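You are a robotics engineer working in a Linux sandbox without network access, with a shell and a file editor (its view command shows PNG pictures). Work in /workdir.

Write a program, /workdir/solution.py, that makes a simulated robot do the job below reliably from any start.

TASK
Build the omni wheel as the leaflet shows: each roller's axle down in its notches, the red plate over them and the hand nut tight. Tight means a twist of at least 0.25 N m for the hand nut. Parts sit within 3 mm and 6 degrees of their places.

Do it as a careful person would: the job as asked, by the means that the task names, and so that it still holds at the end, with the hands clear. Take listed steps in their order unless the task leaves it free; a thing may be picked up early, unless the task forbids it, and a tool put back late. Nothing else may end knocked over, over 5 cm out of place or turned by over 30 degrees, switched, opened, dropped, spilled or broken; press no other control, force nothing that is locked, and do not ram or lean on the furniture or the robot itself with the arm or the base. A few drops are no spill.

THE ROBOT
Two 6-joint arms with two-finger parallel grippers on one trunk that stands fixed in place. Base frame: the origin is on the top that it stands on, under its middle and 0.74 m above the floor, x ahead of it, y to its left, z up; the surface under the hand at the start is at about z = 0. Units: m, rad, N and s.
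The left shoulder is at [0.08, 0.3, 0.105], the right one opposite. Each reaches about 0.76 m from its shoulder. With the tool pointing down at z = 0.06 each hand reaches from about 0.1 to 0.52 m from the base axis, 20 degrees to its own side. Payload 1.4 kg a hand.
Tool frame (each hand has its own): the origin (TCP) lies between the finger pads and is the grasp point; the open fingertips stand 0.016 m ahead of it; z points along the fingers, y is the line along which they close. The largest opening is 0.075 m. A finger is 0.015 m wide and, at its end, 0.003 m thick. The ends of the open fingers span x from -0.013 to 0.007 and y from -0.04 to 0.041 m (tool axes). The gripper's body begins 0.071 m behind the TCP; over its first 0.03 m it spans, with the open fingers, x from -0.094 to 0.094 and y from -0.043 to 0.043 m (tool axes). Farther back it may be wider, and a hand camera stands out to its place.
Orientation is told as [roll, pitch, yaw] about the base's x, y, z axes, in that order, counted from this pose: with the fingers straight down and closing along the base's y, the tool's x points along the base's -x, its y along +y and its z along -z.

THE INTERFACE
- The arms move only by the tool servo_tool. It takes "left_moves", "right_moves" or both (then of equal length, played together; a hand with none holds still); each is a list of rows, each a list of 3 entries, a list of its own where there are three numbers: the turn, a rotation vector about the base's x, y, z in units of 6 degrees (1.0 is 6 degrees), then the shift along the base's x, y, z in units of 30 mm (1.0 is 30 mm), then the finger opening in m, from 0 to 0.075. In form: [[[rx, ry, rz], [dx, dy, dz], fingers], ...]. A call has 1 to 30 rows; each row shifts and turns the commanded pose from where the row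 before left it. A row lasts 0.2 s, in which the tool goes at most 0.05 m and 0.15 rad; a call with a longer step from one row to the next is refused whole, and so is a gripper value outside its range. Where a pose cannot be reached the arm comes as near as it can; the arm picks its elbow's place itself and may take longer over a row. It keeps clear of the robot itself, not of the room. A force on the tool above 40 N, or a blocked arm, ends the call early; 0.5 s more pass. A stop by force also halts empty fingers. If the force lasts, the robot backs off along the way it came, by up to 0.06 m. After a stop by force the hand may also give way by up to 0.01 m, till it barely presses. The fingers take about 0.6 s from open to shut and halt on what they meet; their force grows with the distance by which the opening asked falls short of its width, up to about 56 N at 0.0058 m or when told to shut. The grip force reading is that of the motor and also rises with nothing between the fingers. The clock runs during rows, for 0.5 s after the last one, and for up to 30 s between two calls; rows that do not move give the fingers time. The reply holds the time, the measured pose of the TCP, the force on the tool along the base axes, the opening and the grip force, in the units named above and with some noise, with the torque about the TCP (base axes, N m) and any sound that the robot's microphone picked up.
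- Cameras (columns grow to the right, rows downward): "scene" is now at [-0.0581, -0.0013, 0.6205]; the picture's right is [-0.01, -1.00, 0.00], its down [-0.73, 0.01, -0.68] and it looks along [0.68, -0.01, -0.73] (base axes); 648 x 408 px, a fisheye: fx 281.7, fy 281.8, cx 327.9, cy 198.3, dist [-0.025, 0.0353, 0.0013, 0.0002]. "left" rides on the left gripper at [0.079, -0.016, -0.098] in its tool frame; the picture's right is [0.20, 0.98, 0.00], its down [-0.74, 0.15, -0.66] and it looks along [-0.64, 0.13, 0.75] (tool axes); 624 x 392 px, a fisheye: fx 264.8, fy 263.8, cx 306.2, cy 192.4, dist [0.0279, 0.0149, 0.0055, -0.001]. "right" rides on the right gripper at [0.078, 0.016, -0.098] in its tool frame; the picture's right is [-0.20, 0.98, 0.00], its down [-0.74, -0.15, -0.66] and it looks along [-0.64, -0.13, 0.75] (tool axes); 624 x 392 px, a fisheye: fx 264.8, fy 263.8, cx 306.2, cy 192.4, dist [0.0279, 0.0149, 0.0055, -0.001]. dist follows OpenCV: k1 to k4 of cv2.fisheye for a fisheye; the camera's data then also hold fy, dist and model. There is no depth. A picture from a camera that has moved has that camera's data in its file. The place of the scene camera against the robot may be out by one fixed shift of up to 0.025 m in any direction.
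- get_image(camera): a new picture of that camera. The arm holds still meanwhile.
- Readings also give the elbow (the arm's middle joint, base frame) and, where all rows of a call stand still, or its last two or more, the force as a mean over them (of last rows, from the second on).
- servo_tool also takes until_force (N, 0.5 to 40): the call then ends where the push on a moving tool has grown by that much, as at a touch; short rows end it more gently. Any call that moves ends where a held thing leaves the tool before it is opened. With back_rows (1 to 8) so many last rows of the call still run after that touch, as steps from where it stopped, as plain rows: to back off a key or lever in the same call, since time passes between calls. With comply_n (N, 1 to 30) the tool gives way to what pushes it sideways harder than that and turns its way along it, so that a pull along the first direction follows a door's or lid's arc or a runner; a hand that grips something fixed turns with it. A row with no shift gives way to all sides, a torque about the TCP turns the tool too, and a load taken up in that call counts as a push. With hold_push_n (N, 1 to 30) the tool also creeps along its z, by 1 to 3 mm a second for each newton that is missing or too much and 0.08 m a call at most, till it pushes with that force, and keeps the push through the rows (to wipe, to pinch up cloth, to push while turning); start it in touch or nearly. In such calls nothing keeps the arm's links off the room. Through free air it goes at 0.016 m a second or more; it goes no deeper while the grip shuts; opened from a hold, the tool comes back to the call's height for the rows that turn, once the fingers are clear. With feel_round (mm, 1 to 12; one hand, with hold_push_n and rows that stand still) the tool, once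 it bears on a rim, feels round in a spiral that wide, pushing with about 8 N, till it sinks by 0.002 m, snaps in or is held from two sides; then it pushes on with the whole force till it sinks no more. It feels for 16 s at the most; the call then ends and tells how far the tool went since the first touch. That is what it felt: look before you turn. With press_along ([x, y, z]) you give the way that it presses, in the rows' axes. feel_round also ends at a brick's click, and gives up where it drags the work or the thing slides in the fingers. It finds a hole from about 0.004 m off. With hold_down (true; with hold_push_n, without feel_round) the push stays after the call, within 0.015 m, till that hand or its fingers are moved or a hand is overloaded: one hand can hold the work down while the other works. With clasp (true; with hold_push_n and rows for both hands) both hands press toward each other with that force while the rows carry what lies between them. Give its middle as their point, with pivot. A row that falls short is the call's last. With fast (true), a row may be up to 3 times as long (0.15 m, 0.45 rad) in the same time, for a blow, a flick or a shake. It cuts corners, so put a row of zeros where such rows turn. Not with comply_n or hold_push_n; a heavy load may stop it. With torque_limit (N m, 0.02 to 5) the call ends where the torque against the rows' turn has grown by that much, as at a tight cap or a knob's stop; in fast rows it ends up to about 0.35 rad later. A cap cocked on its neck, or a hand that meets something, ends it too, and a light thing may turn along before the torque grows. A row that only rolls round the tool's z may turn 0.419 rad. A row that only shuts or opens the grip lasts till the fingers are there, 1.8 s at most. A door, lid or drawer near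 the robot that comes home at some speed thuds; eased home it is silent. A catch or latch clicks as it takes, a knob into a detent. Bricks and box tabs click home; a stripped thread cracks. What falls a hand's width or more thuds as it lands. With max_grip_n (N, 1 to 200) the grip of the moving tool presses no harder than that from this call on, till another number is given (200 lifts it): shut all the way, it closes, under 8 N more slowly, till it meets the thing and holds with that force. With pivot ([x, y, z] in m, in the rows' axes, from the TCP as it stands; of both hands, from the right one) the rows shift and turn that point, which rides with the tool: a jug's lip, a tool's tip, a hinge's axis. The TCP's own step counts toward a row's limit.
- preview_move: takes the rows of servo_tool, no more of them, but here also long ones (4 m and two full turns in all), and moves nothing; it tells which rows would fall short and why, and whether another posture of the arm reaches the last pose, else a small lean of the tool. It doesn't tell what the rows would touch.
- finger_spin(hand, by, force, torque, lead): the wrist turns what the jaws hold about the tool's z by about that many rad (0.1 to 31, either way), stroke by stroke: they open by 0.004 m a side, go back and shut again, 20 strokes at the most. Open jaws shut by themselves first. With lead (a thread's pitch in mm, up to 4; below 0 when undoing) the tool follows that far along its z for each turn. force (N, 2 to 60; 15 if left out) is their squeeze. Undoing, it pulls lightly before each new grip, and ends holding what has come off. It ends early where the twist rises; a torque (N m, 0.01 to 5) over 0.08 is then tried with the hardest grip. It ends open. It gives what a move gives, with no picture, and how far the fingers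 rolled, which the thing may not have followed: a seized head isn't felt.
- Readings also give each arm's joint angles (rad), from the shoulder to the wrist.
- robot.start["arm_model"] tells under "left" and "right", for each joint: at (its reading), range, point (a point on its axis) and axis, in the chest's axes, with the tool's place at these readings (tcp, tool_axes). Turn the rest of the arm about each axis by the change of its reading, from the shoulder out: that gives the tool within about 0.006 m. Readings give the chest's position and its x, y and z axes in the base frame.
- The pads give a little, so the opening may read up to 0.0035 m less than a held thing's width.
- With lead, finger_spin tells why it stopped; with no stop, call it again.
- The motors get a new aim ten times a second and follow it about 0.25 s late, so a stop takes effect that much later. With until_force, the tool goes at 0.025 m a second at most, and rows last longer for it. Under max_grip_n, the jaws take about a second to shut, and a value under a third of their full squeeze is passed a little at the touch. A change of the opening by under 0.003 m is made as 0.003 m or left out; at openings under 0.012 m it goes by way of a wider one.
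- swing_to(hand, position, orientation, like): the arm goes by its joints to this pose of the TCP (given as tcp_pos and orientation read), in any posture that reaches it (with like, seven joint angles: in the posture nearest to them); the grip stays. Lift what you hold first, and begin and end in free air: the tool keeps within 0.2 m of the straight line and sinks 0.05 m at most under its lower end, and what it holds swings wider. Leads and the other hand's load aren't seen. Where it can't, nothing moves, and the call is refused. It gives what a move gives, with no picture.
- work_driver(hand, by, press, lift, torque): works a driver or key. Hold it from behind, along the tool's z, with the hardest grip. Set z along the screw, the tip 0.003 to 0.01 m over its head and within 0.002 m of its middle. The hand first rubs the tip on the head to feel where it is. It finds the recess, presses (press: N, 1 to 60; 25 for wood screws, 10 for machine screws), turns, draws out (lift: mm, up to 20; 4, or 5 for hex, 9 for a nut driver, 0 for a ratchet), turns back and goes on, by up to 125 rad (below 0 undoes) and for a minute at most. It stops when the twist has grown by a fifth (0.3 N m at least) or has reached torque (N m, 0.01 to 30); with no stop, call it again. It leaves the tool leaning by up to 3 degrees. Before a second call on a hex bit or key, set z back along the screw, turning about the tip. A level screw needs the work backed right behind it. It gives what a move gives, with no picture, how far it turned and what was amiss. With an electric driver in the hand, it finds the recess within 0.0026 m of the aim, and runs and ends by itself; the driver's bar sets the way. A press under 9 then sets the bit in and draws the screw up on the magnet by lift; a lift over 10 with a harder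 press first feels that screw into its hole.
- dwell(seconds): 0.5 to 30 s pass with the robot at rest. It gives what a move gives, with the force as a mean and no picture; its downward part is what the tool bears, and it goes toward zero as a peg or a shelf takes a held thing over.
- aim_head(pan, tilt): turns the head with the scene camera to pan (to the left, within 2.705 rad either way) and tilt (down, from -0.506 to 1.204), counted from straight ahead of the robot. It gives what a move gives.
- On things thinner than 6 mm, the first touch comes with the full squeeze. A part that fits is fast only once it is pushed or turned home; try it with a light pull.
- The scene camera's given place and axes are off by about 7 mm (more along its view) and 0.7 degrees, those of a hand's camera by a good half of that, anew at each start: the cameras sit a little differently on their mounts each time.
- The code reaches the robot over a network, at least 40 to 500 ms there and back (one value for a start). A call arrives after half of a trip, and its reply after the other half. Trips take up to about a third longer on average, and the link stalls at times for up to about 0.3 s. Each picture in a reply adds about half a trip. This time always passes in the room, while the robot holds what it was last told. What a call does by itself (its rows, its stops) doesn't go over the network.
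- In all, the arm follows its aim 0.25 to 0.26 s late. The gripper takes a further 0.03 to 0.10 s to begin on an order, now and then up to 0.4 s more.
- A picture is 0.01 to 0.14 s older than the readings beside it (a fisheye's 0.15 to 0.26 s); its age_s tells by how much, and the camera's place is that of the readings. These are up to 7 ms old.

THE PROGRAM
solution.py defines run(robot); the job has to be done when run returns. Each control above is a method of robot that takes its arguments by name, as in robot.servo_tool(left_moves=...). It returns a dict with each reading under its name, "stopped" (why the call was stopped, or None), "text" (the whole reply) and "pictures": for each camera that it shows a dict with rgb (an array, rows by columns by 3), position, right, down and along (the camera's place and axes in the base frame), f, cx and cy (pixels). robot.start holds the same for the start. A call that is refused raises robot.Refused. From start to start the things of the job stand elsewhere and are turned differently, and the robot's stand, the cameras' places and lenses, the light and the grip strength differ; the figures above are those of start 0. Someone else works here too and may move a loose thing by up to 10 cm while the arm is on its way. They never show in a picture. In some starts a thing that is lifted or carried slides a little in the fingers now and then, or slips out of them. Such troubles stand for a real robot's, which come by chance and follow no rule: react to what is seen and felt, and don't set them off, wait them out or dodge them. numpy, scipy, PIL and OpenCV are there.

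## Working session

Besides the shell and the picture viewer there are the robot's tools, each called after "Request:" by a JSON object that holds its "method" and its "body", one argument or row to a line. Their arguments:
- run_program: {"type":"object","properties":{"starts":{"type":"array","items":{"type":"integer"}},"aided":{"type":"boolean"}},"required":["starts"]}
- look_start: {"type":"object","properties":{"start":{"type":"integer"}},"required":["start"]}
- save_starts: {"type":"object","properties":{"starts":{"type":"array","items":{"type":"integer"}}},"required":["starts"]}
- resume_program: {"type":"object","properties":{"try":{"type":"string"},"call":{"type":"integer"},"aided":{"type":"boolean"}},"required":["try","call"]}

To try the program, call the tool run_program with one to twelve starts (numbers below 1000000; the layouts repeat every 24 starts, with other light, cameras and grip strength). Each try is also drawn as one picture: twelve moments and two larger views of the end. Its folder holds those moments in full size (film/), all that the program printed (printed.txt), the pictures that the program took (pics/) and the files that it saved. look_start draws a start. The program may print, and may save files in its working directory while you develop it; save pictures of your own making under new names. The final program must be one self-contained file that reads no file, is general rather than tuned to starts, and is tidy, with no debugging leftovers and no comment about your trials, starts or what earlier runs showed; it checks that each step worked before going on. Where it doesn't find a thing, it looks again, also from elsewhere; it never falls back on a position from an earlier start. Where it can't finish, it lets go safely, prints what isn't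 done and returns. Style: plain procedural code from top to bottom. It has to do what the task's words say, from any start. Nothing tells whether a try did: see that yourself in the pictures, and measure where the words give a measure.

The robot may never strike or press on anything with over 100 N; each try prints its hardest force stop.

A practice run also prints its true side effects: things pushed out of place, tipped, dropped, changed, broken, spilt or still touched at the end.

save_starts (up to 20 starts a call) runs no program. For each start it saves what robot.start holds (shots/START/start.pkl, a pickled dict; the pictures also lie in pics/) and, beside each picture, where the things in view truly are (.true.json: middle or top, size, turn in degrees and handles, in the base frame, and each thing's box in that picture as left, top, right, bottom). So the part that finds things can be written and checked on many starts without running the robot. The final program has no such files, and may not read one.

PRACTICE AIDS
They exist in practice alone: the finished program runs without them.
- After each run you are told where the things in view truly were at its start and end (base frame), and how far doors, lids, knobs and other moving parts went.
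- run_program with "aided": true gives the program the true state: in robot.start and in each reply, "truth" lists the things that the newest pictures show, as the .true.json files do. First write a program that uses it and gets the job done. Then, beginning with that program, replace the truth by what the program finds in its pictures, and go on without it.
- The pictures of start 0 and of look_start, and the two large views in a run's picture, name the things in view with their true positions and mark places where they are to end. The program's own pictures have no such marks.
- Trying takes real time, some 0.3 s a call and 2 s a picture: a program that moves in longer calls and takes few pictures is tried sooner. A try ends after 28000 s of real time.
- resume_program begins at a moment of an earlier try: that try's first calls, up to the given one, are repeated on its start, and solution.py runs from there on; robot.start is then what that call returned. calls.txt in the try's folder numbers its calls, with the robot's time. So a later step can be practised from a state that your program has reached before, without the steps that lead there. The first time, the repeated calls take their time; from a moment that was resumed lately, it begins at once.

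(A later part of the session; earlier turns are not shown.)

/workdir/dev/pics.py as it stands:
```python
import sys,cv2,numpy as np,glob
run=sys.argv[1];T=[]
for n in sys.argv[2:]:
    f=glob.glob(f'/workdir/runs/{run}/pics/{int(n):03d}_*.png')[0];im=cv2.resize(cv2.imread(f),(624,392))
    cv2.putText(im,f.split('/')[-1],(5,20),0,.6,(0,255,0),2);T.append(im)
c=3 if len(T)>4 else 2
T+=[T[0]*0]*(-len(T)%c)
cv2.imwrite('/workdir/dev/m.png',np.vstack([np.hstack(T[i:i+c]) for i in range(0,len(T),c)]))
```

```bash
cd /workdir && cat src/e_job.py
```

```text
# ---------------------------------------------------------------- fetching parts

def grasps(kind, yaw, pitch, lean):
    """Tool poses in a part's frame that have it between the pads, with the fingertips as low as they can go."""
    rotations = turn(Z, yaw) @ turn(X, lean) @ turn(Y, pitch) @ DOWN
    on_part, on_pad, ground = {"roller": (0, (-4.5, 0, 8), -12), "plate": (13, (-1.5, 0, 7), 1.8),
                               "nut": (11, (-4.5, 0, 9), 0)}.get(kind, (45, (-2.5, 0, 9), 34.3))
    places = on_part * Z - rotations @ on_pad
    tips = np.column_stack(combinations([-6, 5], [-22, 22], [16]))
    lowest = places[:, 2] + (rotations[:, 2] @ tips.T).min(axis=1)
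    return pose(rotations, (places + np.outer(np.maximum(ground + 2.2 - lowest, 0), Z)) * MM)


def inward(arm, thing):
    """The direction from a part toward the ring in which an arm works best."""
    out = (thing["pose"][:3, 3] - arm["base"]) * (1, 1, 0)
    return unit(out) * np.sign(0.3 - norm(out))


def rakes(job, arm, thing):
    """Costs and tool poses in a part's frame that hook the shut fingertips over it, to draw it within reach."""
    pitch, roll, beyond = combinations(np.array([0, 20, 40, 48, 52, 56, 60, 64, 68]) * DEG,
                                       np.arange(-105, 106, 15) * DEG, np.array([25, 18, 8]) * MM)
    x, y, _ = thing["pose"][:3, 3] - arm["base"]
    rotations = turn(Z, np.arctan2(y, x)) @ turn(Y, -pitch) @ turn(Z, roll) @ DOWN
    top = thing["pose"][:3, 3] + (10 * MM if thing["kind"] == "roller" else NUT_TOP) * Z
    tools = pose(rotations, top - np.outer(beyond, inward(arm, thing))) @ pose(at=-16 * MM * Z)
    costs = 20 + 8 * pitch**3 + 6 * abs(np.sin(2 * roll)) - 500 * beyond
    return costs + effort(job, arm, tools, 0, thing) + bad_luck(job, arm, thing, tools), inv(thing["pose"]) @ tools


def grasp_choices(job, arm, thing, extra=0):
    """The ways to take a part, each as cost, arm, part, tool pose in its frame and opening. A rake's opening is 0."""
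    kind, choices = thing["kind"], []
    pitches = np.array([42, 34, 25, 10, 0, -10, -20, -30, -38, -45, -50]) * DEG
    leans = np.array([0, -10, 10] + [-20, 20, -30, 30] * near_robot(thing) if kind == "roller" else [0]) * DEG
    yaw, pitch, lean = combinations(np.arange(24) * 15 * DEG, pitches, leans)
    askew = abs(np.sin(yaw)) if kind == "roller" else abs(np.sin(3 * yaw)) * (kind == "nut")
    holds, askew = grasps(kind, yaw, pitch, lean), askew.round(2)
    costs = abs(pitch) / (15 * DEG) + abs(lean) / (7 * DEG) + (askew > 0) * (3 + 2 * askew)
    costs += bad_luck(job, arm, thing, thing["pose"] @ holds)
    narrowest = GRIP_WIDTH[kind] + (9 if kind == "roller" and on_wheel(job, thing) else 14) * MM
    for share in np.unique(askew):
        group, opening = askew == share, np.interp(share, [0, 1], [narrowest, 56 * MM])
        totals = costs[group] + effort(job, arm, thing["pose"] @ holds[group], opening, thing)
        choices += [(total, hold, opening) for total, hold in zip(totals, holds[group])]
    if kind not in STUDDED and apart(thing, job["wheel"]) > 0.1:
        choices += [(total, hold, 0) for total, hold in zip(*rakes(job, arm, thing))]
    return [(total + extra, arm, thing, hold, opening) for total, hold, opening in choices if np.isfinite(total)]


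def near_robot(thing):
    return bool(thing["pose"][0, 3] < 0.22)


def permitted(job, arm, thing, hold, opening):
    """Whether the robot, which keeps its arms off its own body, would come over a part and go down to it."""
    for height in [0, HOVER] * near_robot(thing):
        row = row_for(*difference(arm["aim"], as_read(arm, backed(thing["pose"] @ hold, height))), opening)
        if "no clear posture" in job["robot"].preview_move(**{arm["name"] + "_moves": [row]})["text"]:
            return False
    return True


def best_choice(job, choices):
    """Arm, part, tool pose and opening of the cheapest grasp that the robot permits, or None."""
    for _, *choice in sorted(choices, key=lambda choice: choice[0])[:150]:
        if permitted(job, *choice):
            debug("grasp", choice[0], choice[1], _, choice[2])  #DBG
            return choice
    return None


def misses(job, thing):
    """The attempts to take a part from about this place that have failed."""
    return [attempt for attempt in job["missed"] if apart(thing, attempt) < 25 * MM]


def bad_luck(job, arm, thing, tools):
    """A cost for tool poses that grows with each failed attempt, most for the same arm turned the same way."""
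    costs = np.zeros(len(tools))
    for attempt in misses(job, thing):
        unlike = np.sum((tools - attempt["tool"])[:, :3, :3] ** 2, axis=(1, 2))
        costs += 2 + (attempt["arm"] == arm["name"]) * (2 + 6 * np.exp(-3 * unlike))
    return costs


def reach_for(job, arm, thing):
    """Comes over a part by sight and goes down to it."""
    for _ in range(6):
        choice = best_choice(job, grasp_choices(job, arm, thing))
        if not choice:
            raise RuntimeError(f"the {arm['name']} hand can't get at the {thing['kind']}")
        expected, (hold, opening) = thing["pose"], choice[2:]
        job["attempt"] = {"pose": expected, "arm": arm["name"], "tool": expected @ hold}
        travel(job, arm, backed(expected @ hold, HOVER), opening)
        look_at(job, arm, thing)
        shift, spin = difference(expected, thing["pose"])
        if norm(shift) < 5 * MM and norm(spin) < 6 * DEG and permitted(job, *choice):
            break
    move(job, arm, [backed(thing["pose"] @ hold, 22 * MM)], 10 * MM)
    expected = thing["pose"]
    if opening:
        look_at(job, arm, thing)
    if norm(difference(expected, thing["pose"])[0]) > 5 * MM:
        raise RuntimeError(f"the {thing['kind']} has moved")
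    move(job, arm, [backed(thing["pose"] @ hold, 15 * MM), thing["pose"] @ hold], 5 * MM)
    hand_view(job, arm)  #DBG
    if opening and difference(thing["pose"] @ hold, tool_of(arm))[0][2] > 8 * MM:
        raise RuntimeError(f"the fingers don't get down beside the {thing['kind']}")


def pick_up(job, arm, thing):
    """Takes a part and lifts it, or only draws it nearer if it is out of reach. Tells whether it is held."""
    reach_for(job, arm, thing)
    if arm["opening"] == 0:
        pressing, pull = raised(tool_of(arm), -14 * MM), pose(at=60 * MM * inward(arm, thing))
        follow(job, arm, [pressing, pull @ pressing], 4 * MM)
        hand_view(job, arm)  #DBG
        move(job, arm, [raised(pull @ pressing, 30 * MM), backed(pull @ pressing, 0.09)], 12 * MM)
        job["missed"].append(job.pop("attempt"))
        thing["pose"], arm["landmark"] = between(thing["pose"], pull @ thing["pose"], 0.6), pose()
        locate(job, arm, thing, hand_view(job, arm))
        return False
    set_fingers(job, arm, 0)
    if not max(GRIP_WIDTH[thing["kind"]] - 6 * MM, 4 * MM) < arm["width"] < 46 * MM:
        raise RuntimeError(f"the fingers missed the {thing['kind']}")
    job["things"] = [other for other in job["things"] if other is not thing]
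    arm["held"] = {"kind": thing["kind"], "pose": inv(tool_of(arm)) @ thing["pose"], "looks": 0}
    move(job, arm, [raised(tool_of(arm), 5 * MM), backed(tool_of(arm), HOVER)], 12 * MM)
    del job["attempt"]
    return True


def let_go(job, arm, gap):
    """Stops pressing, parts the fingers by a gap and draws them back."""
    tool = tool_of(arm)
    follow(job, arm, [tool], rest=0)
    arm["held"] = None
    set_fingers(job, arm, arm["width"] + gap)
    move(job, arm, [backed(tool, HOVER)], 12 * MM)


def put_down(job, arm):
    """Lays what a hand holds on a bare place of the table where the building arm can get at it from all sides."""
    kind, builder = arm["held"]["kind"], dict(job["builder"], held=None)
    room = cv2.distanceTransform(np.uint8(job["bare"]), cv2.DIST_L2, 5)[::4, ::4] * 5 * MM
    places = job["grid"][::4, ::4] + REST_HEIGHT[kind] * Z
    costs = 150 * np.maximum(RADIUS[kind] + 25 * MM - room, 0) + 3 * norm(places - tool_of(arm)[:3, 3], axis=-1)
    costs += 40 * np.maximum(RADIUS[kind] + 0.1 - inside_table(job, places), 0)
    costs += 40 * np.maximum(abs(norm(places - builder["base"], axis=-1) - 0.32) - 0.12 + RADIUS[kind], 0)
    index, yaw, tilt = combinations(np.argsort(costs.ravel())[:150], np.arange(12) * 30 * DEG, [0, 8 * DEG])
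    spots = pose(turn(Z, yaw), places.reshape(-1, 3)[index])
    upward = arm["held"]["pose"][2, :3]
    less_slanted = pose(turn(unit(np.cross(Z, upward)), tilt), np.outer(tilt * RADIUS[kind], Z))
    tools = spots @ less_slanted @ inv(arm["held"]["pose"])
    costs = costs.ravel()[index] + 30 * tilt + effort(job, arm, raised(tools, 4 * MM), arm["width"] + 12 * MM)
    square = grasps(kind, *combinations(np.arange(0, 359 * DEG, SYMMETRY[kind]), [0], [0]))
    best = np.argsort(costs)[:300]
    efforts = [effort(dict(job, arms=[builder]), builder, spots[best] @ hold, 56 * MM) for hold in square]
    costs = costs[best] + np.sort(np.minimum(efforts, 12), axis=0)[:len(square) // 2].mean(axis=0)
    if not np.isfinite(costs.min()):
        raise RuntimeError(f"there is no place to put the {kind} down")
    tool = tools[best[costs.argmin()]]
    debug("put", arm, spots[best[costs.argmin()]], costs.min())  #DBG
    travel(job, arm, backed(tool, HOVER))
    follow(job, arm, [raised(tool, 10 * MM), raised(tool, -8 * MM)], 8 * MM)
    thing = {"kind": kind, "pose": tool_of(arm) @ arm["held"]["pose"], "fit": 1, "seen": 1}
    debug("down", thing)  #DBG
    if kind in STUDDED:
        job["wheel"] = thing
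    else:
        job["things"].append(thing)
    let_go(job, arm, 14 * MM)


def search(job, kind, round_):
    """Moves the arms elsewhere, so that all three cameras see other parts of the table."""
    for arm in job["arms"]:
        park(job, arm, [120, 20, -30, 80, -60, 50][round_ % 6] * DEG)
        if kind != "hub":
            view = hand_view(job, arm)
            view["hidden"] |= mask_of(view, job["wheel"]["pose"], [prism(circle(85 * MM), 0, 30 * MM)])
            note_parts(job, view, kind, tool_of(arm)[:3, 3], 0.25)


def next_part(job, kind):
    """The arm and the loose part of a kind that is easiest to get. Doubtful parts are tried only after a search."""
    for round_ in range(7):
        survey(job)
        choices = []
        for thing in [thing for thing in job["things"] if thing["kind"] == kind]:
            failures = len(misses(job, thing))
            if round_ >= (min(failures - 1, 6) if believable(thing) else 2 + 5 * failures):
                extra = 10 * (1 - thing["fit"]) + 30 * min(apart(thing, job["wheel"]), 0.15)
                extra -= 100 * on_wheel(job, thing)
                for arm in job["arms"]:
                    choices += grasp_choices(job, arm, thing, extra + 5 * (arm is not job["builder"]))
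        choice = best_choice(job, choices)
        if choice:
            return choice[:2]
        search(job, kind, round_)
    raise RuntimeError(f"no loose {kind} is to be found within reach")


def held_squarely(arm, slack=1.0):
    """Whether the part lies in the fingers so that it can be measured and fitted."""
    axle, _, upward = arm["held"]["pose"][:3, :3].T
    if arm["held"]["kind"] == "roller":
        return abs(axle[1]) < 0.17 and abs(axle @ turn(Y, 4 * DEG) @ X) > np.cos(19 * DEG * slack)
    return abs(upward[2]) > np.cos(7 * DEG * slack)


def fetch(job, kind):
    """Gets a part squarely into the building hand, by way of a nearer place on the table if need be."""
    for _ in range(12):
        arm, thing = next_part(job, kind)
        if arm is not job["builder"]:
            park(job, job["builder"], 20 * DEG)
        if pick_up(job, arm, thing):
            if measure_held(arm, hand_view(job, arm)) and arm is job["builder"] and held_squarely(arm):
                return
            put_down(job, arm)
        if arm is not job["builder"]:
            park(job, arm)
    raise RuntimeError(f"no {kind} could be taken squarely")


# ---------------------------------------------------------------- building the wheel

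def come_over(job, arm, places, costs, height):
    """Carries the held part to a height over the best of some places on the wheel. Gives that place."""
    tools = job["wheel"]["pose"] @ places @ inv(arm["held"]["pose"])
    costs = costs + effort(job, arm, tools, arm["width"] + 8 * MM, job["wheel"])
    if not np.isfinite(costs.min()):
        raise RuntimeError(f"the hand can't bring the {arm['held']['kind']} to its place")
    travel(job, arm, raised(tools[costs.argmin()], height))
    return places[costs.argmin()]


def line_up(job, arm, place, height):
    """Brings the held part to a height over its place on the wheel, by sight. Gives the tool pose that fits it."""
    lead = np.zeros(3)
    for attempt, tolerance in enumerate(np.array([1.2, 1.2, 1.5, 1.8, 2.2, 3]) * MM):
        measure_held(arm, look_at(job, arm, job["wheel"]))
        goal = job["wheel"]["pose"] @ place
        shift, spin = difference(tool_of(arm) @ arm["held"]["pose"], raised(goal, height))
        debug("line", height, shift, spin)  #DBG
        if norm(shift[:2]) > 25 * MM or not held_squarely(arm, 1.4):
            break
        there = norm(shift * (1, 1, 0.15)) < tolerance and norm(spin) < 3 * DEG
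        if attempt and not there:
            lead[:2] += np.clip(shift[:2] / 2, -1 * MM, 1 * MM)
        tool = pose(at=lead) @ goal @ inv(arm["held"]["pose"])
        if there:
            return tool
        move(job, arm, [raised(tool, height + max(-shift[2] / 2, 10 * MM)), raised(tool, height)], 8 * MM)
    raise RuntimeError(f"the {arm['held']['kind']} could not be lined up with its place")


def lower_into(job, arm, place, offset, height, depth):
    """Lines the held part up over a place on the wheel and lowers it till it bears. Gives how far off it is."""
    tool = line_up(job, arm, place @ pose(at=offset), height)
    follow(job, arm, [raised(tool, height - 2 * MM), raised(tool, -depth)], 3 * MM)
    if arm["held"]["kind"] == "plate":
        measure_held(arm, hand_view(job, arm))
    else:
        look_at(job, arm, job["wheel"])
    debug("line", 0, *difference(tool_of(arm) @ arm["held"]["pose"], job["wheel"]["pose"] @ place))  #DBG
    return (inv(job["wheel"]["pose"] @ place) @ tool_of(arm) @ arm["held"]["pose"])[:3, 3]


def roller_places(index):
    """The ways to hold a roller in some seats, and what their leaning costs."""
    index, flip, lean = combinations(index, [0, np.pi], np.array([0, -10, 10, -18, 18]) * DEG)
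    return seat_of(index) @ pose(turn(Z, flip) @ turn(X, lean)), abs(lean) / (6 * DEG)


def seat_roller(job, arm):
    fetch(job, "roller")
    place = come_over(job, arm, *roller_places(np.flatnonzero(~job["filled"])), HOVER)
    for along, allowed in np.array([[0, 2.2], [0, 2.2], [1.5, 3], [-1.5, 3], [0, 5]]) * MM:
        _, aside, height = lower_into(job, arm, place, along * X, 18 * MM, 6 * MM)
        if abs(aside) < 1.5 * MM and height < allowed:
            job["filled"][round(np.arctan2(place[1, 3], place[0, 3]) / SYMMETRY["hub"])] = True
            let_go(job, arm, 8 * MM)
            check_seats(job, look_at(job, arm, job["wheel"]))
            return
        move(job, arm, [raised(tool_of(arm), 28 * MM - height)], 5 * MM)
    raise RuntimeError("the roller doesn't go down into its notches")


def seat_rollers(job, arm):
    """Seats rollers till a look from two sides shows all eight in place. Gives the last picture."""
    for _ in range(14):
        if job["filled"].all() or strays(job, "roller"):
            view = inspect_wheel(job, arm, 2)
            if job["filled"].all():
                return view
        debug("mark", job, "roller", job["filled"].sum())  #DBG
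        seat_roller(job, arm)
    raise RuntimeError("the rollers don't stay in their seats")


def fit_plate(job, arm, post_turn):
    fetch(job, "plate")
    plate = {"kind": "plate", "pose": tool_of(arm) @ arm["held"]["pose"]}
    angles = post_turn - square_turn(hand_view(job, arm), plate) + np.arange(4) * 90 * DEG
    place = come_over(job, arm, pose(turn(Z, angles), HUB_TOP * Z), 0, 55 * MM)
    line_up(job, arm, place, 46 * MM)
    for _ in range(3):
        height = lower_into(job, arm, place, np.zeros(3), 20 * MM, 7 * MM)[2]
        if height < 3 * MM:
            job["wheel"]["kind"] = "wheel"
            let_go(job, arm, 14 * MM)
            return
        move(job, arm, [raised(tool_of(arm), 28 * MM - height)], 5 * MM)
    raise RuntimeError("the plate doesn't go down over the post")


def round_stud(centre, first, last, count=16):
    """Tool poses that hold the nut at a centre, from one heading to another."""
    return pose(at=centre + 4 * MM * Z) @ grasps("nut", *combinations(np.linspace(first, last, count), [0], [0]))


def turning_range(job, arm):
    """The first and last heading of the longest clockwise stroke that the wrist and the room allow."""
    joints = joints_for(arm, round_stud(job["wheel"]["pose"][:3, 3] + NUT_SEAT * Z, 0, -715 * DEG, 144))
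    free = reachable(arm, joints, 0.12) & (clearance(job, arm, joints, NUT_OPENING, job["wheel"])[0] > 15 * MM)
    steps = max(np.split(np.arange(144), np.flatnonzero(~free)), key=len)
    return (steps[0] + 1) * -5 * DEG, steps[-1] * -5 * DEG


def start_nut(job, arm):
    """Sets the nut on the stud and gives it a first stroke under a light push, so that the thread takes."""
    fetch(job, "nut")
    first, last = turning_range(job, arm)
    nut = round_stud(np.zeros(3), first - 10 * DEG, last)[0] @ arm["held"]["pose"]
    place = pose(turn(Z, [heading(nut) - heading(job["wheel"]["pose"])]), STUD_TOP * Z)
    place = come_over(job, arm, place, 0, 25 * MM)
    for offset in np.array([[0, 0, 0], [1, 0, 0], [-0.5, 1, 0], [-0.5, -1, 0]]) * MM:
        height = lower_into(job, arm, place, offset, 7 * MM, 14 * MM)[2]
        if height < -5 * MM:
            wheel, spins = job["wheel"]["pose"], pose(turn(Z, np.linspace(0, last - first + 20 * DEG, 16)))
            follow(job, arm, wheel @ spins @ inv(wheel) @ raised(tool_of(arm), -5 * MM))
            let_go(job, arm, NUT_OPENING - arm["width"])
            return
        move(job, arm, [raised(tool_of(arm), 17 * MM - height)], 5 * MM)
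    raise RuntimeError("the nut doesn't go onto the stud")


def grip_nut(job, arm, tools):
    """Turns the open fingers back through some poses and shuts them on the nut, their tips well above the plate."""
    move(job, arm, tools, 15 * MM)
    lead = 0
    for _ in range(4):
        sag = difference(tool_of(arm), tools[-1])[0][2]
        if abs(sag) < 1.5 * MM:
            break
        lead += 1.2 * sag
        move(job, arm, [raised(tools[-1], lead)], 5 * MM)
    set_fingers(job, arm, 0)
    if abs(arm["width"] - GRIP_WIDTH["nut"]) > 5 * MM:
        raise RuntimeError("the fingers missed the nut")


def tighten(job, arm, centre, angle, last, idle):
    """Bears down so that the wheel holds on the table, and turns the nut step by step. Gives the twist reached."""
    depth, push, twists = 0, 0, [0]
    for _ in range(40):
        wanted = min(21 + 2 * np.sum(np.array(twists) > 0.15), 31)
        depth = np.clip(depth + min(wanted - push, 12) * 1.1 * MM, 0, 0.11)
        step = (push > 16) * np.clip((TWIST_AIMED + 0.03 - twists[-1]) / 1.3, 2 * DEG, 11 * DEG)
        angle = max(angle - step, last)
        reply = follow(job, arm, round_stud(centre - depth * Z, angle, angle, 1), 5 * MM, rest=3)
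        push = reply[arm["name"] + "_ft_force"][2]
        twists += [reply[arm["name"] + "_torque"][2] - idle] if step else []
        if twists[-1] > TWIST_AIMED or angle == last or reply["stopped"]:
            break
    follow(job, arm, round_stud(centre, angle, angle, 1), 8 * MM)
    debug("twists", np.array(twists) * 100, idle, depth / MM)  #DBG
    return max(twists)


def screw_nut(job, arm):
    """Runs the nut down stroke by stroke, each centred by sight, and tightens it. Gives the twist reached.

    The nut counts as tight when it is seen to be down and has stood the twist again in a new, higher grip.
    """
    first, last = turning_range(job, arm)
    if first - last < 75 * DEG:
        raise RuntimeError("the hand has no room to turn the nut")
    home, gaps, firm, idle = job["wheel"]["pose"][:3, 3], [], [], job["idle twists"]
    travel(job, arm, round_stud(home + (NUT_SEAT + 35 * MM) * Z, last, last)[0], NUT_OPENING)
    for _ in range(80):
        nut = nut_on_stud(job, look_at(job, arm, job["wheel"]))
        if nut is None:
            raise RuntimeError("the nut is not on the stud")
        gaps.append(nut[2, 3] - job["wheel"]["pose"][2, 3] - NUT_SEAT)
        stalled = len(gaps) > 4 and gaps[-5] - gaps[-1] < 0.2 * MM * (first - last)
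        if len(firm) >= (2 if gaps[-1] < 0.35 * MM else 4):
            if gaps[-1] > 2.5 * MM:
                raise RuntimeError("the nut jams before it is down on the plate")
            return max(firm)
        centre, start = nut[:3, 3] + len(firm) * MM * Z, first - (first - heading(nut)) % SYMMETRY["nut"]
        angle = last + (heading(tool_of(arm)) + np.pi - last + 1) % (2 * np.pi) - 1
        grip_nut(job, arm, round_stud(centre, angle, start))
        if idle and (gaps[-1] < 1.1 * MM or stalled):
            twist = tighten(job, arm, centre, start, last, np.median(idle))
            firm = firm + [twist] if twist > TWIST_NEEDED + 0.05 else []
        else:
            centres = np.linspace(centre, [*home[:2], centre[2] - 3 * MM], 16)
            idle.append(follow(job, arm, round_stud(centres, start, last), rest=2)[arm["name"] + "_torque"][2])
        set_fingers(job, arm, NUT_OPENING)
    raise RuntimeError("the nut doesn't get tight")


def new_arm(name, side):
    base = np.array([0.06, 0.3 * side, 0])
    return {"name": name, "side": side, "base": base, "stated": {"base": base}, "opening": WIDE_OPEN, "held": None,
            "errors": np.zeros(6), "covariance": np.diag([0.012] * 3 + [0.045] * 3 + [0] * 6) ** 2,
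            "landmark": pose(), "last read": np.zeros(6), "free moves": 1, "mount found": False}


def begin(robot):
    grid = table_grid(*WHOLE_TABLE, 5 * MM)
    return {"robot": robot, "arms": [new_arm("left", 1), new_arm("right", -1)], "random": np.random.default_rng(0),
            "wheel": None, "things": [], "missed": [], "setbacks": 0, "wheel moves": 0, "leaflet": None,
            "idle twists": [], "filled": np.zeros(8, bool), "grid": grid, "bare": np.zeros(grid.shape[:2], bool)}


def find_wheel(job, views):
    """Finds the wheel, gives it to the nearer arm to build, and looks it over."""
    for round_ in range(6):
        survey(job)
        if job["wheel"]:
            nearer = min(job["arms"], key=lambda arm: norm(arm["base"] - job["wheel"]["pose"][:3, 3]))
            builder = job.setdefault("builder", nearer)
            park(job, next(arm for arm in job["arms"] if arm is not builder))
            for plate in strays(job, "plate"):
                if pick_up(job, builder, plate):
                    measure_held(builder, hand_view(job, builder))
                    put_down(job, builder)
            try:
                return inspect_wheel(job, builder, views)
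            except RuntimeError as trouble:
                print("Looking again:", trouble)
        search(job, "hub", round_)
    raise RuntimeError("the wheel is not to be found within reach")


def make_room(job, arm):
    """Carries the wheel to a better place if the hand can't work all round it where it stands."""
    cleared = dict(job, things=[thing for thing in job["things"] if thing["kind"] != "roller"])
    hold, worst = grasps("roller", *np.zeros((3, 1))), 0
    for index in np.flatnonzero(~job["filled"]):
        places, costs = roller_places(index)
        tools = job["wheel"]["pose"] @ places @ hold
        worst = max(worst, min(costs + effort(cleared, arm, tools, 32 * MM, job["wheel"])))
    first, last = turning_range(job, arm)
    debug("room", worst, (first - last) / DEG)  #DBG
    if (worst > 5 or first - last < 130 * DEG) and job["wheel moves"] < 3:
        job["wheel moves"] += 1
        pick_up(job, arm, job["wheel"])
        job["wheel"]["fit"] = 0
        put_down(job, arm)
        inspect_wheel(job, arm, 3)


def free_hands(job):
    """Raises both hands, and lays down what they still hold."""
    for arm in job["arms"]:
        if arm["held"] and arm["width"] < 4 * MM:
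            arm["held"] = None
        if not arm["held"] and arm["opening"] == 0:
            set_fingers(job, arm, arm["width"] + 14 * MM)
        tool = tool_of(arm)
        ways = [raised(tool, min(20 * MM, 0.09 - tool[2, 3])), backed(tool, 0.11 - tool[2, 3])]
        if tool[2, 3] < 0.085:
            move(job, arm, [way for way in ways if reachable(arm, joints_for(arm, way))], 12 * MM)
        if arm["held"]:
            survey(job)
            put_down(job, arm)


def build(job):
    """Takes up the job from wherever it stands. Gives the twist of the nut."""
    free_hands(job)
    view = find_wheel(job, 2 if job["setbacks"] else 4)
    arm = job["builder"]
    if job["wheel"]["kind"] == "hub":
        make_room(job, arm)
        view = seat_rollers(job, arm)
        debug("mark", job, "plate")  #DBG
        fit_plate(job, arm, square_turn(view, job["wheel"]))
        view = inspect_wheel(job, arm, 1)
    if nut_on_stud(job, view) is None:
        debug("mark", job, "nut")  #DBG
        if job["setbacks"]:
            note_parts(job, view, "nut", job["wheel"]["pose"][:3, 3], 0.09)
        make_room(job, arm)
        start_nut(job, arm)
    debug("mark", job, "screw")  #DBG
    return screw_nut(job, arm)


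def left_to_do(job):
    if job["wheel"] and job["wheel"]["kind"] == "wheel":
        return "the hand nut is not tight"
    return f"{job['filled'].sum()} of 8 rollers are seated, the plate is not on and the hand nut is not tight"


def run(robot):
    robot = _Proxy(robot)  #DBG
    job, twist = begin(robot), None
    _S["job"] = job  #DBG
    while twist is None and job["setbacks"] < 20:
        try:
            if job["leaflet"] is None:
                find_room(job)
                survey(job)
            for arm in job["arms"]:
                if not arm["mount found"]:
                    find_mount(job, arm)
            twist = build(job)
        except (RuntimeError, np.linalg.LinAlgError, robot.Refused) as trouble:
            print("Setback:", trouble)
            job["setbacks"] += 1
            job["missed"] += filter(None, [job.pop("attempt", None)])
    try:
        free_hands(job)
        if "builder" in job:
            park(job, job["builder"], 0)
    except (RuntimeError, robot.Refused) as trouble:
        print("The hands are not clear:", trouble)
    print(f"The wheel is built; the nut took {twist:.2f} N m." if twist else f"Not done: {left_to_do(job)}.")
```

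```bash
cd /workdir && cat runs/034_start135/printed.txt | head -40; echo; cat runs/034_start127/printed.txt | head; ls runs/034_start135 runs/034_start127 | head -30; python dev/pics.py 034_start135 232 238 248 249 272 288 292 305 345 | head
```

```text
Setback: the roller is not where it was last seen
Setback: the roller is not where it was last seen
Setback: the roller is not where it was last seen
Setback: the left arm fell short by 74 mm
Setback: the left arm fell short by 65 mm
Setback: the left hand can't get at the roller
Setback: the roller is not where it was last seen
Setback: the roller is not where it was last seen
Setback: the roller is not where it was last seen
Setback: the roller is not where it was last seen
Setback: the roller is not where it was last seen
Setback: the roller is not where it was last seen
Setback: the roller is not where it was last seen
Setback: the roller is not where it was last seen
Setback: the roller is not where it was last seen
Setback: the roller is not where it was last seen
Setback: the roller is not where it was last seen
Setback: the roller is not where it was last seen
Setback: the roller is not where it was last seen
Setback: the roller is not where it was last seen
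Not done: 7 of 8 rollers are seated, the plate is not on and the hand nut is not tight.

Setback: the right arm was stopped: stopped in row 10 (right hand): the held thing left the tool; the commanded pose is now the measured one
The wheel is built; the nut took 0.45 N m.
runs/034_start127:
calls.txt
film
film.png
pics
printed.txt
solution.py

runs/034_start135:
calls.txt
film
film.png
pics
printed.txt
solution.py
```

View /workdir/dev/m.png

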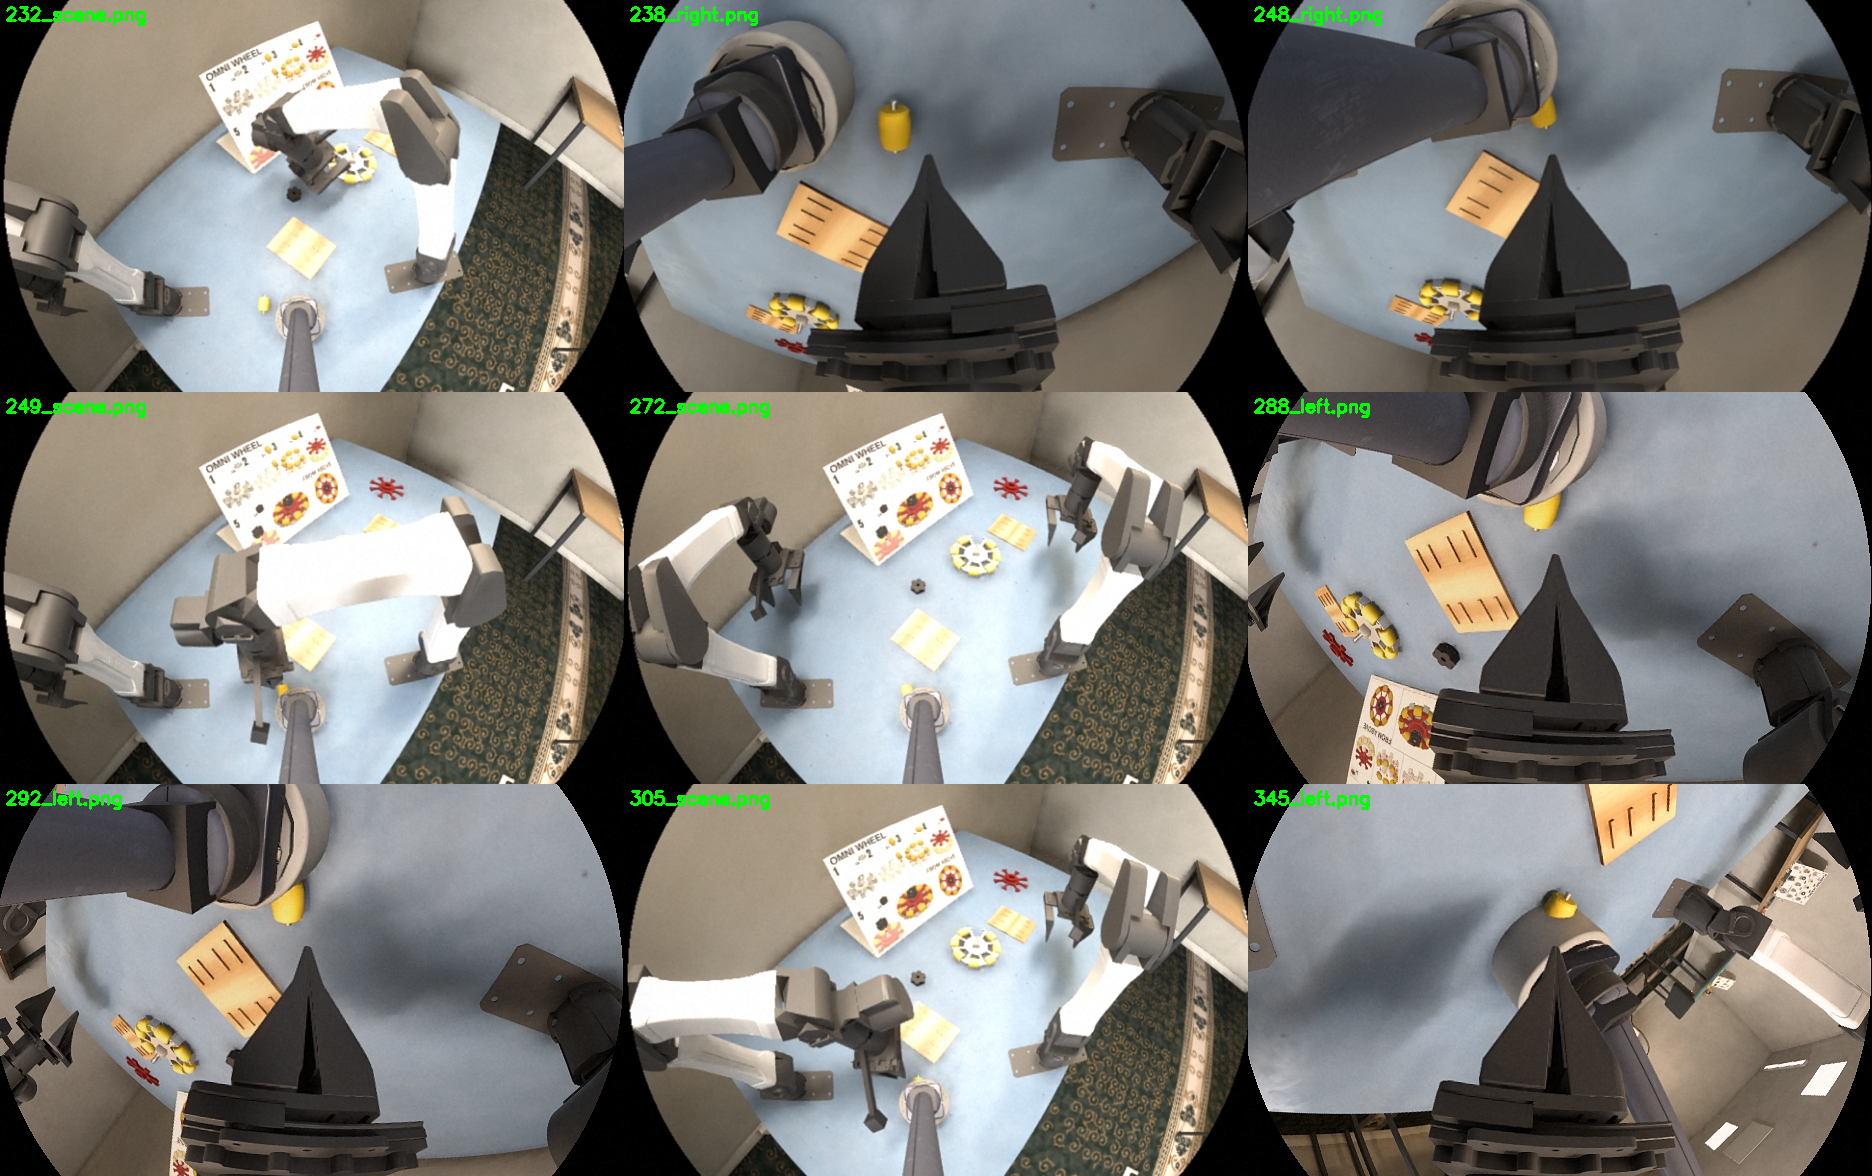

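```bash
cd /workdir && cat src/c_motion.py
```

```text
# ---------------------------------------------------------------- keeping clear of things

def true_joints(arm):
    return joints_for(arm["stated"], arm["read"]) + arm["errors"]


def tool_of(arm):
    return link_frames(arm, true_joints(arm))[-1]


def reachable(arm, joints, spare=0.0):
    read = joints - arm["errors"]
    return np.all((read > JOINT_LOW + spare) & (read < JOINT_HIGH - spare), axis=-1)


def arm_balls(arm, joints, opening):
    """Balls that cover an arm and what it holds: their middles for each row of joint angles, and their radii."""
    upper = [[0, 0, z, 50] for z in (150, 210, 264)]
    fore = [[x, 0, 60, 48] for x in (50, 115, 180, 245)]
    wrist = [[0, 0, -74, 48], [60, 0, -66, 46]]
    finger = np.array([[2.5, 1.5, 13.5, 2.5], [-4, 1.5, 13.5, 2.5], [1, 2.5, 4, 4], [-10, 2.5, 4, 4], [-1, 3, -10, 6],
                       [-19, 3, -10, 6], [-4, 6, -27, 9], [-31, 6, -27, 9], [-8, 11, -50, 14], [-40, 11, -50, 14]])
    finger[:, 1] += opening / 2 / MM
    hand = [*finger, *finger * (1, -1, 1, 1), *([x, y, -87, 24] for x in (-76, -44, -12) for y in (-30, 0, 30)),
            [-44, 0, -120, 40], [45, -16 * arm["side"], -106, 17], [86, -16 * arm["side"], -106, 20]]
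    if arm["held"]:
        cloud = np.vstack(solid(arm["held"]["kind"]))
        corners = cloud[np.argmax(cloud @ prism(circle(1)[1::3], -1, 1).T, axis=0)]
        hand += [[*corner / MM, 1] for corner in apply(arm["held"]["pose"], corners)]
    groups = [np.array(group) * MM for group in (upper, fore, wrist, hand)]
    middles = [apply(frames, group[:, :3]) for frames, group in zip(link_frames(arm, joints), groups)]
    return np.concatenate(middles, axis=-2), np.vstack(groups)[:, 3]


def robot_balls(job, arms):
    """Rows of middle and radius of balls that cover the mast, the arms' bases and the given arms."""
    rows = [[0, 0, 0.025, 0.06]] + [[0.02 - 0.26 * z, 0, z, 0.035] for z in np.arange(0.1, 0.5, 0.04)]
    rows += [[*arm["stated"]["base"][:2], z, 0.055] for arm in job["arms"] for z in (0.03, 0.1)]
    return np.vstack([rows] + [np.column_stack(arm_balls(arm, true_joints(arm), arm["width"])) for arm in arms])


def obstacles(job, arm, skip):
    """Upright cylinders that an arm must not touch, as rows of middle, radius and half height."""
    rows = list(robot_balls(job, [other for other in job["arms"] if other["name"] != arm["name"]])[:, [0, 1, 2, 3, 3]])
    rows += [[-0.13, 0, 0, 0.07, 0.6], [*arm["stated"]["base"], 0.048, 0.15]]
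    shapes = {"roller": [[-6, 0, 0, 12.5, 12], [6, 0, 0, 12.5, 12]], "nut": [[0, 0, 0, 20, 18]],
              "plate": [[0, 0, 0, 66, 8], [0, 0, 0, 21, 18]], "hub": [[0, 0, 0, 70, 26], [0, 0, 0, 14, 52]],
              "wheel": [[0, 0, 0, 70, 26], [0, 0, 0, 21, 61]]}
    if skip and apart(skip, job["wheel"]) < 0.1:
        shapes["hub"][:1] = [[*seat_of(index)[:3, 3] / MM, 14, 12] for index in np.flatnonzero(job["filled"])]
        shapes["hub"] += [[*middle, 0, 6, 16] for middle in circle(55)[3::6]] + [[0, 0, 0, 31, 16]]
    for thing in filter(None, job["things"] + [job["wheel"]]):
        if thing is not skip and believable(thing):
            shape = np.array(shapes[thing["kind"]]) * MM
            rows += list(np.c_[apply(thing["pose"], shape[:, :3]), shape[:, 3:]])
    return np.array(rows, np.float32)


def outside(*sides):
    """The distance from a convex shape, given how far a point lies beyond sides that are square to each other."""
    return norm(np.maximum(sides, 0), axis=0) + np.minimum(np.max(sides, axis=0), 0)


def clearance(job, arm, joints, opening, skip=None):
    """For each row of joint angles, the arm's distance from the nearest obstacle and from the table."""
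    middles, radii = arm_balls(arm, joints, opening)
    across, back, up = np.moveaxis(apply(inv(job["leaflet"]), middles), -1, 0)
    before = (up * LEAFLET[1] - back * LEAFLET[2]) / norm(LEAFLET[1:])
    gaps = outside(abs(across) - LEAFLET[0], np.maximum(before, up - LEAFLET[2]), back - 0.195)
    gaps = np.minimum(gaps, job["edges"][1][0] - middles @ job["edges"][0][0])
    x, y, z = np.moveaxis(np.float32(middles), -1, 0)
    base_x, base_y, _ = abs(arm["stated"]["base"])
    gaps = np.minimum(gaps, outside(abs(x - base_x) - 0.04, abs(abs(y) - base_y) - 0.108, z - 0.075))  # the arms' feet
    for at_x, at_y, at_z, radius, half in obstacles(job, arm, skip):
        gaps = np.minimum(gaps, outside(np.hypot(x - at_x, y - at_y) - radius, abs(z - at_z) - half))
    return (gaps - radii).min(axis=-1), (z - radii).min(axis=-1)


def backed(tool, distance):
    """A tool pose drawn back, halfway between straight up and along its fingers."""
    return pose(at=distance * unit(Z - tool[..., :3, 2])) @ tool


def effort(job, arm, tools, opening, skip=None):
    """How awkward each of some tool poses is to get to from above; infinite where it can't be done."""
    low, high = joints_for(arm, tools), joints_for(arm, backed(tools, HOVER))
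    possible = reachable(arm, low, 0.06) & reachable(arm, high, 0.06)
    costs = np.full(len(tools), np.inf)
    if possible.any():
        low, high = low[possible], high[possible]
        gap, height = clearance(job, arm, low, opening, skip)
        gap = np.minimum(gap, clearance(job, arm, high, opening, skip)[0])
        cramped = 6 * np.maximum(1 - gap / (15 * MM), 0) ** 2 + 0.5 * np.maximum(1 - gap / (50 * MM), 0)
        strained = np.sum([~reachable(arm, low, spare) for spare in (0.1, 0.15, 0.2, 0.3)], axis=0) / 2
        strained += 10 * np.maximum(-0.7 - np.minimum(low, high)[:, 2], 0)  # a stretched arm sways
        way = 0.15 * norm(high - true_joints(arm), axis=1)
        costs[possible] = np.where((gap > -3 * MM) & (height > -2 * MM), cramped + strained + way, np.inf)
    return costs


def joints_between(start, end):
    return np.linspace(start, end, 2 + int(norm((end - start) * JOINT_LEVERS) / 0.012))


def route(job, arm, goal, opening, count=60):
    """A short way to some joint angles that keeps well clear of everything, by way of some of so many random stops."""
    start = true_joints(arm)
    shares, sizes = job["random"].random((2, 25 * count, 1))
    stops = start + np.clip(1.3 * shares - 0.15, 0, 1) * (goal - start)
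    stops += job["random"].normal(0, (0.6, 0.6, 0.6, 0.5, 0.15, 0.7), stops.shape) * sizes
    stops = stops[reachable(arm, stops, 0.1)]

    def room(joints):
        gap, height = clearance(job, arm, joints, opening)
        x, y, _ = np.transpose(apply(link_frames(arm, joints)[-1], [-WRIST_TO_TOOL])[:, 0] - arm["base"])
        ahead_of_base = x * np.cos(joints[:, 0]) + y * np.sin(joints[:, 0])
        return np.min([gap, height - 20 * MM, ahead_of_base - 50 * MM], axis=0)

    least = min(8 * MM, *room(np.array([start, goal])) - 3 * MM)
    stops = np.vstack([start, goal, stops[room(stops) > least + 10 * MM][:count]])
    costs = norm((stops[:, None] - stops) * JOINT_LEVERS, axis=-1) + 0.02
    checked = set()
    while True:
        totals, previous = dijkstra(costs, indices=0, return_predecessors=True)
        if not np.isfinite(totals[1]):
            if count > 100:
                raise RuntimeError(f"the {arm['name']} arm finds no free way")
            return route(job, arm, goal, opening, 2 * count)
        path = [1]
        while path[0] != 0:
            path.insert(0, previous[path[0]])
        legs = set(zip(path, path[1:])) - checked
        if not legs:
            return stops[path]
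        for a, b in legs:
            gaps = room(joints_between(stops[a], stops[b]))
            costs[a, b] *= 1 + 12 * np.mean(np.maximum(1 - gaps / (28 * MM), 0) ** 2) if gaps.min() > least else np.inf
        checked |= legs


# ---------------------------------------------------------------- moving

def command(job, control, **arguments):
    """Calls one of the robot's controls and notes the readings of both arms."""
    reply = getattr(job["robot"], control)(**arguments)
    for arm in job["arms"]:
        orientation = Rotation.from_euler("xyz", reply[arm["name"] + "_orientation"]).as_matrix() @ DOWN
        arm["read"] = pose(orientation, reply[arm["name"] + "_tcp_pos"])
        arm["width"] = reply[arm["name"] + "_grip_width"]
        arm.setdefault("aim", arm["read"])
    return reply


def as_read(arm, tool):
    """What the arm reads when its tool truly has this pose."""
    joints = joints_for(arm, tool)
    if not reachable(arm, joints, -0.05):
        raise RuntimeError(f"a pose is out of the {arm['name']} arm's reach")
    return link_frames(arm["stated"], joints - arm["errors"])[-1]


def row_for(shift, spin, opening):
    return [(spin / (6 * DEG)).tolist(), (shift / (30 * MM)).tolist(), float(opening)]


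def follow(job, arm, tools, step=0.04, rest=1):
    """Eases the tool through some poses, by at most a step each row, and rests there. Gives the last reply."""
    goals = [arm["aim"]] + [as_read(arm, tool) for tool in tools]
    legs = [difference(start, end) for start, end in zip(goals, goals[1:])]
    times = np.cumsum([0] + [max(norm(shift) / step, norm(spin) / 0.145, 1e-6) for shift, spin in legs])
    aims = [arm["aim"]]
    for phase in np.linspace(0, np.pi / 2, int(times[-1] * np.pi / 2) + 4)[1:] if legs else []:
        leg, share = divmod(np.interp(times[-1] * np.sin(phase) ** 2, times, np.arange(len(times))) - 1e-9, 1)
        aims.append(between(goals[int(leg)], goals[int(leg) + 1], share))
    aims += aims[-1:] * rest
    rows = [row_for(shift, spin, arm["opening"]) for shift, spin in map(difference, aims, aims[1:])]
    for first in range(0, len(rows), 30):
        reply = command(job, "servo_tool", **{arm["name"] + "_moves": rows[first:first + 30]})
        if reply["stopped"]:
            arm["aim"], arm["free moves"] = arm["read"], 0
            return reply
    arm["aim"] = aims[-1]
    return reply


def move(job, arm, tools, step=0.04):
    """Moves through free air. There the arm rests close to the robot's aim, which tells where that aim is."""
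    for _ in range(4):
        reply = follow(job, arm, tools, step)
        if reply["stopped"]:
            raise RuntimeError(f"the {arm['name']} arm was stopped: {reply['stopped']}")
        if arm["held"] and arm["width"] < 4 * MM:
            raise RuntimeError(f"the {arm['held']['kind']} slipped out of the fingers")
        shift, spin = difference(arm["aim"], arm["read"])
        debug("lag", shift / MM, spin / DEG)  #DBG
        arrived = norm(shift * (1, 1, 0.5)) < 6 * MM and norm(spin) < 3 * DEG
        arm["free moves"] = arm["free moves"] + 1 if arrived else 1
        arm["aim"] = between(arm["aim"], arm["read"], max(1 / arm["free moves"], 0.06))
        if arrived:
            return
        if norm(shift) > 40 * MM:
            break
        tools = tools[-1:]
    raise RuntimeError(f"the {arm['name']} arm fell short by {norm(shift) / MM:.0f} mm")


def travel(job, arm, tool, opening=WIDE_OPEN):
    """Goes round whatever is in the way to a tool pose; empty fingers take the given opening."""
    if not arm["held"]:
        arm["opening"] = opening
    stops = route(job, arm, joints_for(arm, tool), max(arm["opening"], arm["width"] if arm["held"] else 0))
    joints = np.vstack([joints_between(start, end)[1:] for start, end in zip(stops, stops[1:])])
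    move(job, arm, link_frames(arm, joints)[-1])


def set_fingers(job, arm, opening):
    arm["opening"] = float(min(opening, WIDE_OPEN))
    follow(job, arm, [], rest=2)


def park(job, arm, bearing=70 * DEG):
    """Takes an arm out of the way, to about this bearing from straight ahead toward its own side."""
    angle, reach, height = combinations(np.arange(-60, 131, 10) * DEG, [0.2, 0.25, 0.3], [0.09, 0.13])
    tools = pose(turn(Z, angle * arm["side"]), arm["base"]) @ pose(DOWN, np.c_[reach, 0 * reach, height])
    costs = 4 * effort(job, arm, raised(tools, -HOVER / 2), WIDE_OPEN) + 1.5 * abs(angle - bearing)
    for choice in np.argsort(costs)[:np.isfinite(costs).sum():4][:5]:
        try:
            return travel(job, arm, tools[choice])
        except RuntimeError as trouble:
            print("Parking elsewhere:", trouble)
```

```bash
cd /workdir && cat dev/fake.py; cat dev/x_rake.py; cat build.sh clean.sh; diff src_v5/e_job.py src/e_job.py | head -80
```

```text
from load import *
import os,builtins
LY=pickle.load(open('layouts.pkl','rb'));B=[np.array([.06,.3,0]),np.array([.06,-.3,0])]
if not os.path.exists('leaf.pkl'):
    LF={}
    for s in range(24):
        c=pickle.load(open(f'../shots/{s}/start.pkl','rb'))['pictures']['scene'];v=prepare(c,stated_camera(c));v['camera']=true_head_camera(v,B)
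        L=find_leaflet(v);v['hidden']=leaflet_mask(v,L);LF[s]=(L,find_table(v,L))
    pickle.dump(LF,open('leaf.pkl','wb'))
LF=pickle.load(open('leaf.pkl','rb'))
def fake(s):
    job=begin(None);job['leaflet'],job['edges']=LF[s]
    for a in job['arms']: a.update(read=pose(turn(Z,70*DEG*a['side']),a['base'])@pose(DOWN,(.25,0,.1)),width=.075)
    for t in LY[s]:
        k=t['name'].split()[-1]
        if k in RADIUS:
            th=dict(kind=k,pose=pose(turn(Z,t['yaw']*DEG),[*t['centre'][:2],t['centre'][2] if k=='roller' else 0]),fit=1,seen=1)
            if k=='hub': job['wheel']=th
            else: job['things'].append(th)
    for a,b in zip(job['arms'],(70,20)):
        angle, reach = combinations(np.arange(-60, 131, 10) * DEG, [0.2, 0.25, 0.3])
        tools = pose(turn(Z, angle * a["side"]), a["base"]) @ pose(DOWN, np.c_[reach, 0 * reach, 0*reach+.1])
        a['read']=tools[np.argmin(4 * effort(job, a, raised(tools, -HOVER / 2), WIDE_OPEN) + 1.5 * abs(angle - b*DEG))]
    job['builder']=job['arms'][1];return job
def seat_rollers(job, arm):
    for _ in range(8):
        survey(job)
        far = [t for t in job["things"] if t["kind"] == "roller" and believable(t) and norm(t["pose"][:3, 3] - arm["base"]) > 0.62 and t["pose"][1, 3] < -0.1]
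        if not far: break
        thing = max(far, key=lambda t: norm(t["pose"][:3, 3] - arm["base"]))
        try:
            if pick_up(job, arm, thing):
                measure_held(arm, hand_view(job, arm)); put_down(job, arm); break
        except RuntimeError as e:
            print("X", e); job["missed"] += filter(None, [job.pop("attempt", None)]); free_hands(job)
    raise SystemExit
#!/bin/bash
# usage: build.sh extra.py  -> development solution.py
cd /workdir; cat src/[a-y]_*.py src/z_dev.py "$@" > solution.py; python -m py_compile solution.py
#!/bin/bash
# the finished solution.py
cd /workdir; for f in src/[a-y]_*.py; do grep -v '#DBG$' $f; echo; echo; done | python -c "
import sys,re
s=re.sub(r'\n{4,}','\n\n\n',sys.stdin.read()).rstrip()+'\n'
open('solution.py','w').write(s)"; python -m py_compile solution.py; wc solution.py
21,22c21,23
<     """Costs and tool poses in a part's frame that set the shut fingertips on it, to draw it within reach."""
<     pitch, roll = combinations(np.array([0, 20, 40, 50, 55, 60, 64, 68]) * DEG, np.arange(-105, 106, 15) * DEG)
---
>     """Costs and tool poses in a part's frame that hook the shut fingertips over it, to draw it within reach."""
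>     pitch, roll, beyond = combinations(np.array([0, 20, 40, 48, 52, 56, 60, 64, 68]) * DEG,
>                                        np.arange(-105, 106, 15) * DEG, np.array([25, 18, 8]) * MM)
25,28c26,29
<     top = thing["pose"][:3, 3] - 6 * MM * inward(arm, thing) + (10 * MM if thing["kind"] == "roller" else NUT_TOP) * Z
<     tools = pose(rotations, top) @ pose(at=-16 * MM * Z)
<     costs = 15 + 2 * pitch + effort(job, arm, tools, 0, thing) + bad_luck(job, arm, thing, tools)
<     return costs, inv(thing["pose"]) @ tools
---
>     top = thing["pose"][:3, 3] + (10 * MM if thing["kind"] == "roller" else NUT_TOP) * Z
>     tools = pose(rotations, top - np.outer(beyond, inward(arm, thing))) @ pose(at=-16 * MM * Z)
>     costs = 20 + 8 * pitch**3 + 6 * abs(np.sin(2 * roll)) - 500 * beyond
>     return costs + effort(job, arm, tools, 0, thing) + bad_luck(job, arm, thing, tools), inv(thing["pose"]) @ tools
66c67
<     for cost, *choice in sorted(choices, key=lambda choice: choice[0])[:150]:
---
>     for _, *choice in sorted(choices, key=lambda choice: choice[0])[:150]:
68c69
<             debug("grasp", choice[0], choice[1], cost, choice[2])  #DBG
---
>             debug("grasp", choice[0], choice[1], _, choice[2])  #DBG
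113c114
<     """Takes a part and lifts it; one that can't be taken where it lies is only drawn nearer. Tells whether it is held."""
---
>     """Takes a part and lifts it, or only draws it nearer if it is out of reach. Tells whether it is held."""
116c117
<         pressing, pull = raised(tool_of(arm), -14 * MM), pose(at=45 * MM * inward(arm, thing))
---
>         pressing, pull = raised(tool_of(arm), -14 * MM), pose(at=60 * MM * inward(arm, thing))
121c122
<         thing["pose"] = pull @ thing["pose"]
---
>         thing["pose"], arm["landmark"] = between(thing["pose"], pull @ thing["pose"], 0.6), pose()
193c194
<             if round_ >= (failures - 1 if believable(thing) else 2 + 5 * failures):
---
>             if round_ >= (min(failures - 1, 6) if believable(thing) else 2 + 5 * failures):
261c262
<     """Lines the held part up over a place on the wheel, and lowers it till it bears. Gives where it stands off that place."""
---
>     """Lines the held part up over a place on the wheel and lowers it till it bears. Gives how far off it is."""
509c510
<     return f"{8 - job['filled'].sum()} rollers are not seated, the plate is not on and the hand nut is not tight"
---
>     return f"{job['filled'].sum()} of 8 rollers are seated, the plate is not on and the hand nut is not tight"
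525c526
<         except (RuntimeError, robot.Refused) as trouble:
---
>         except (RuntimeError, np.linalg.LinAlgError, robot.Refused) as trouble:
```

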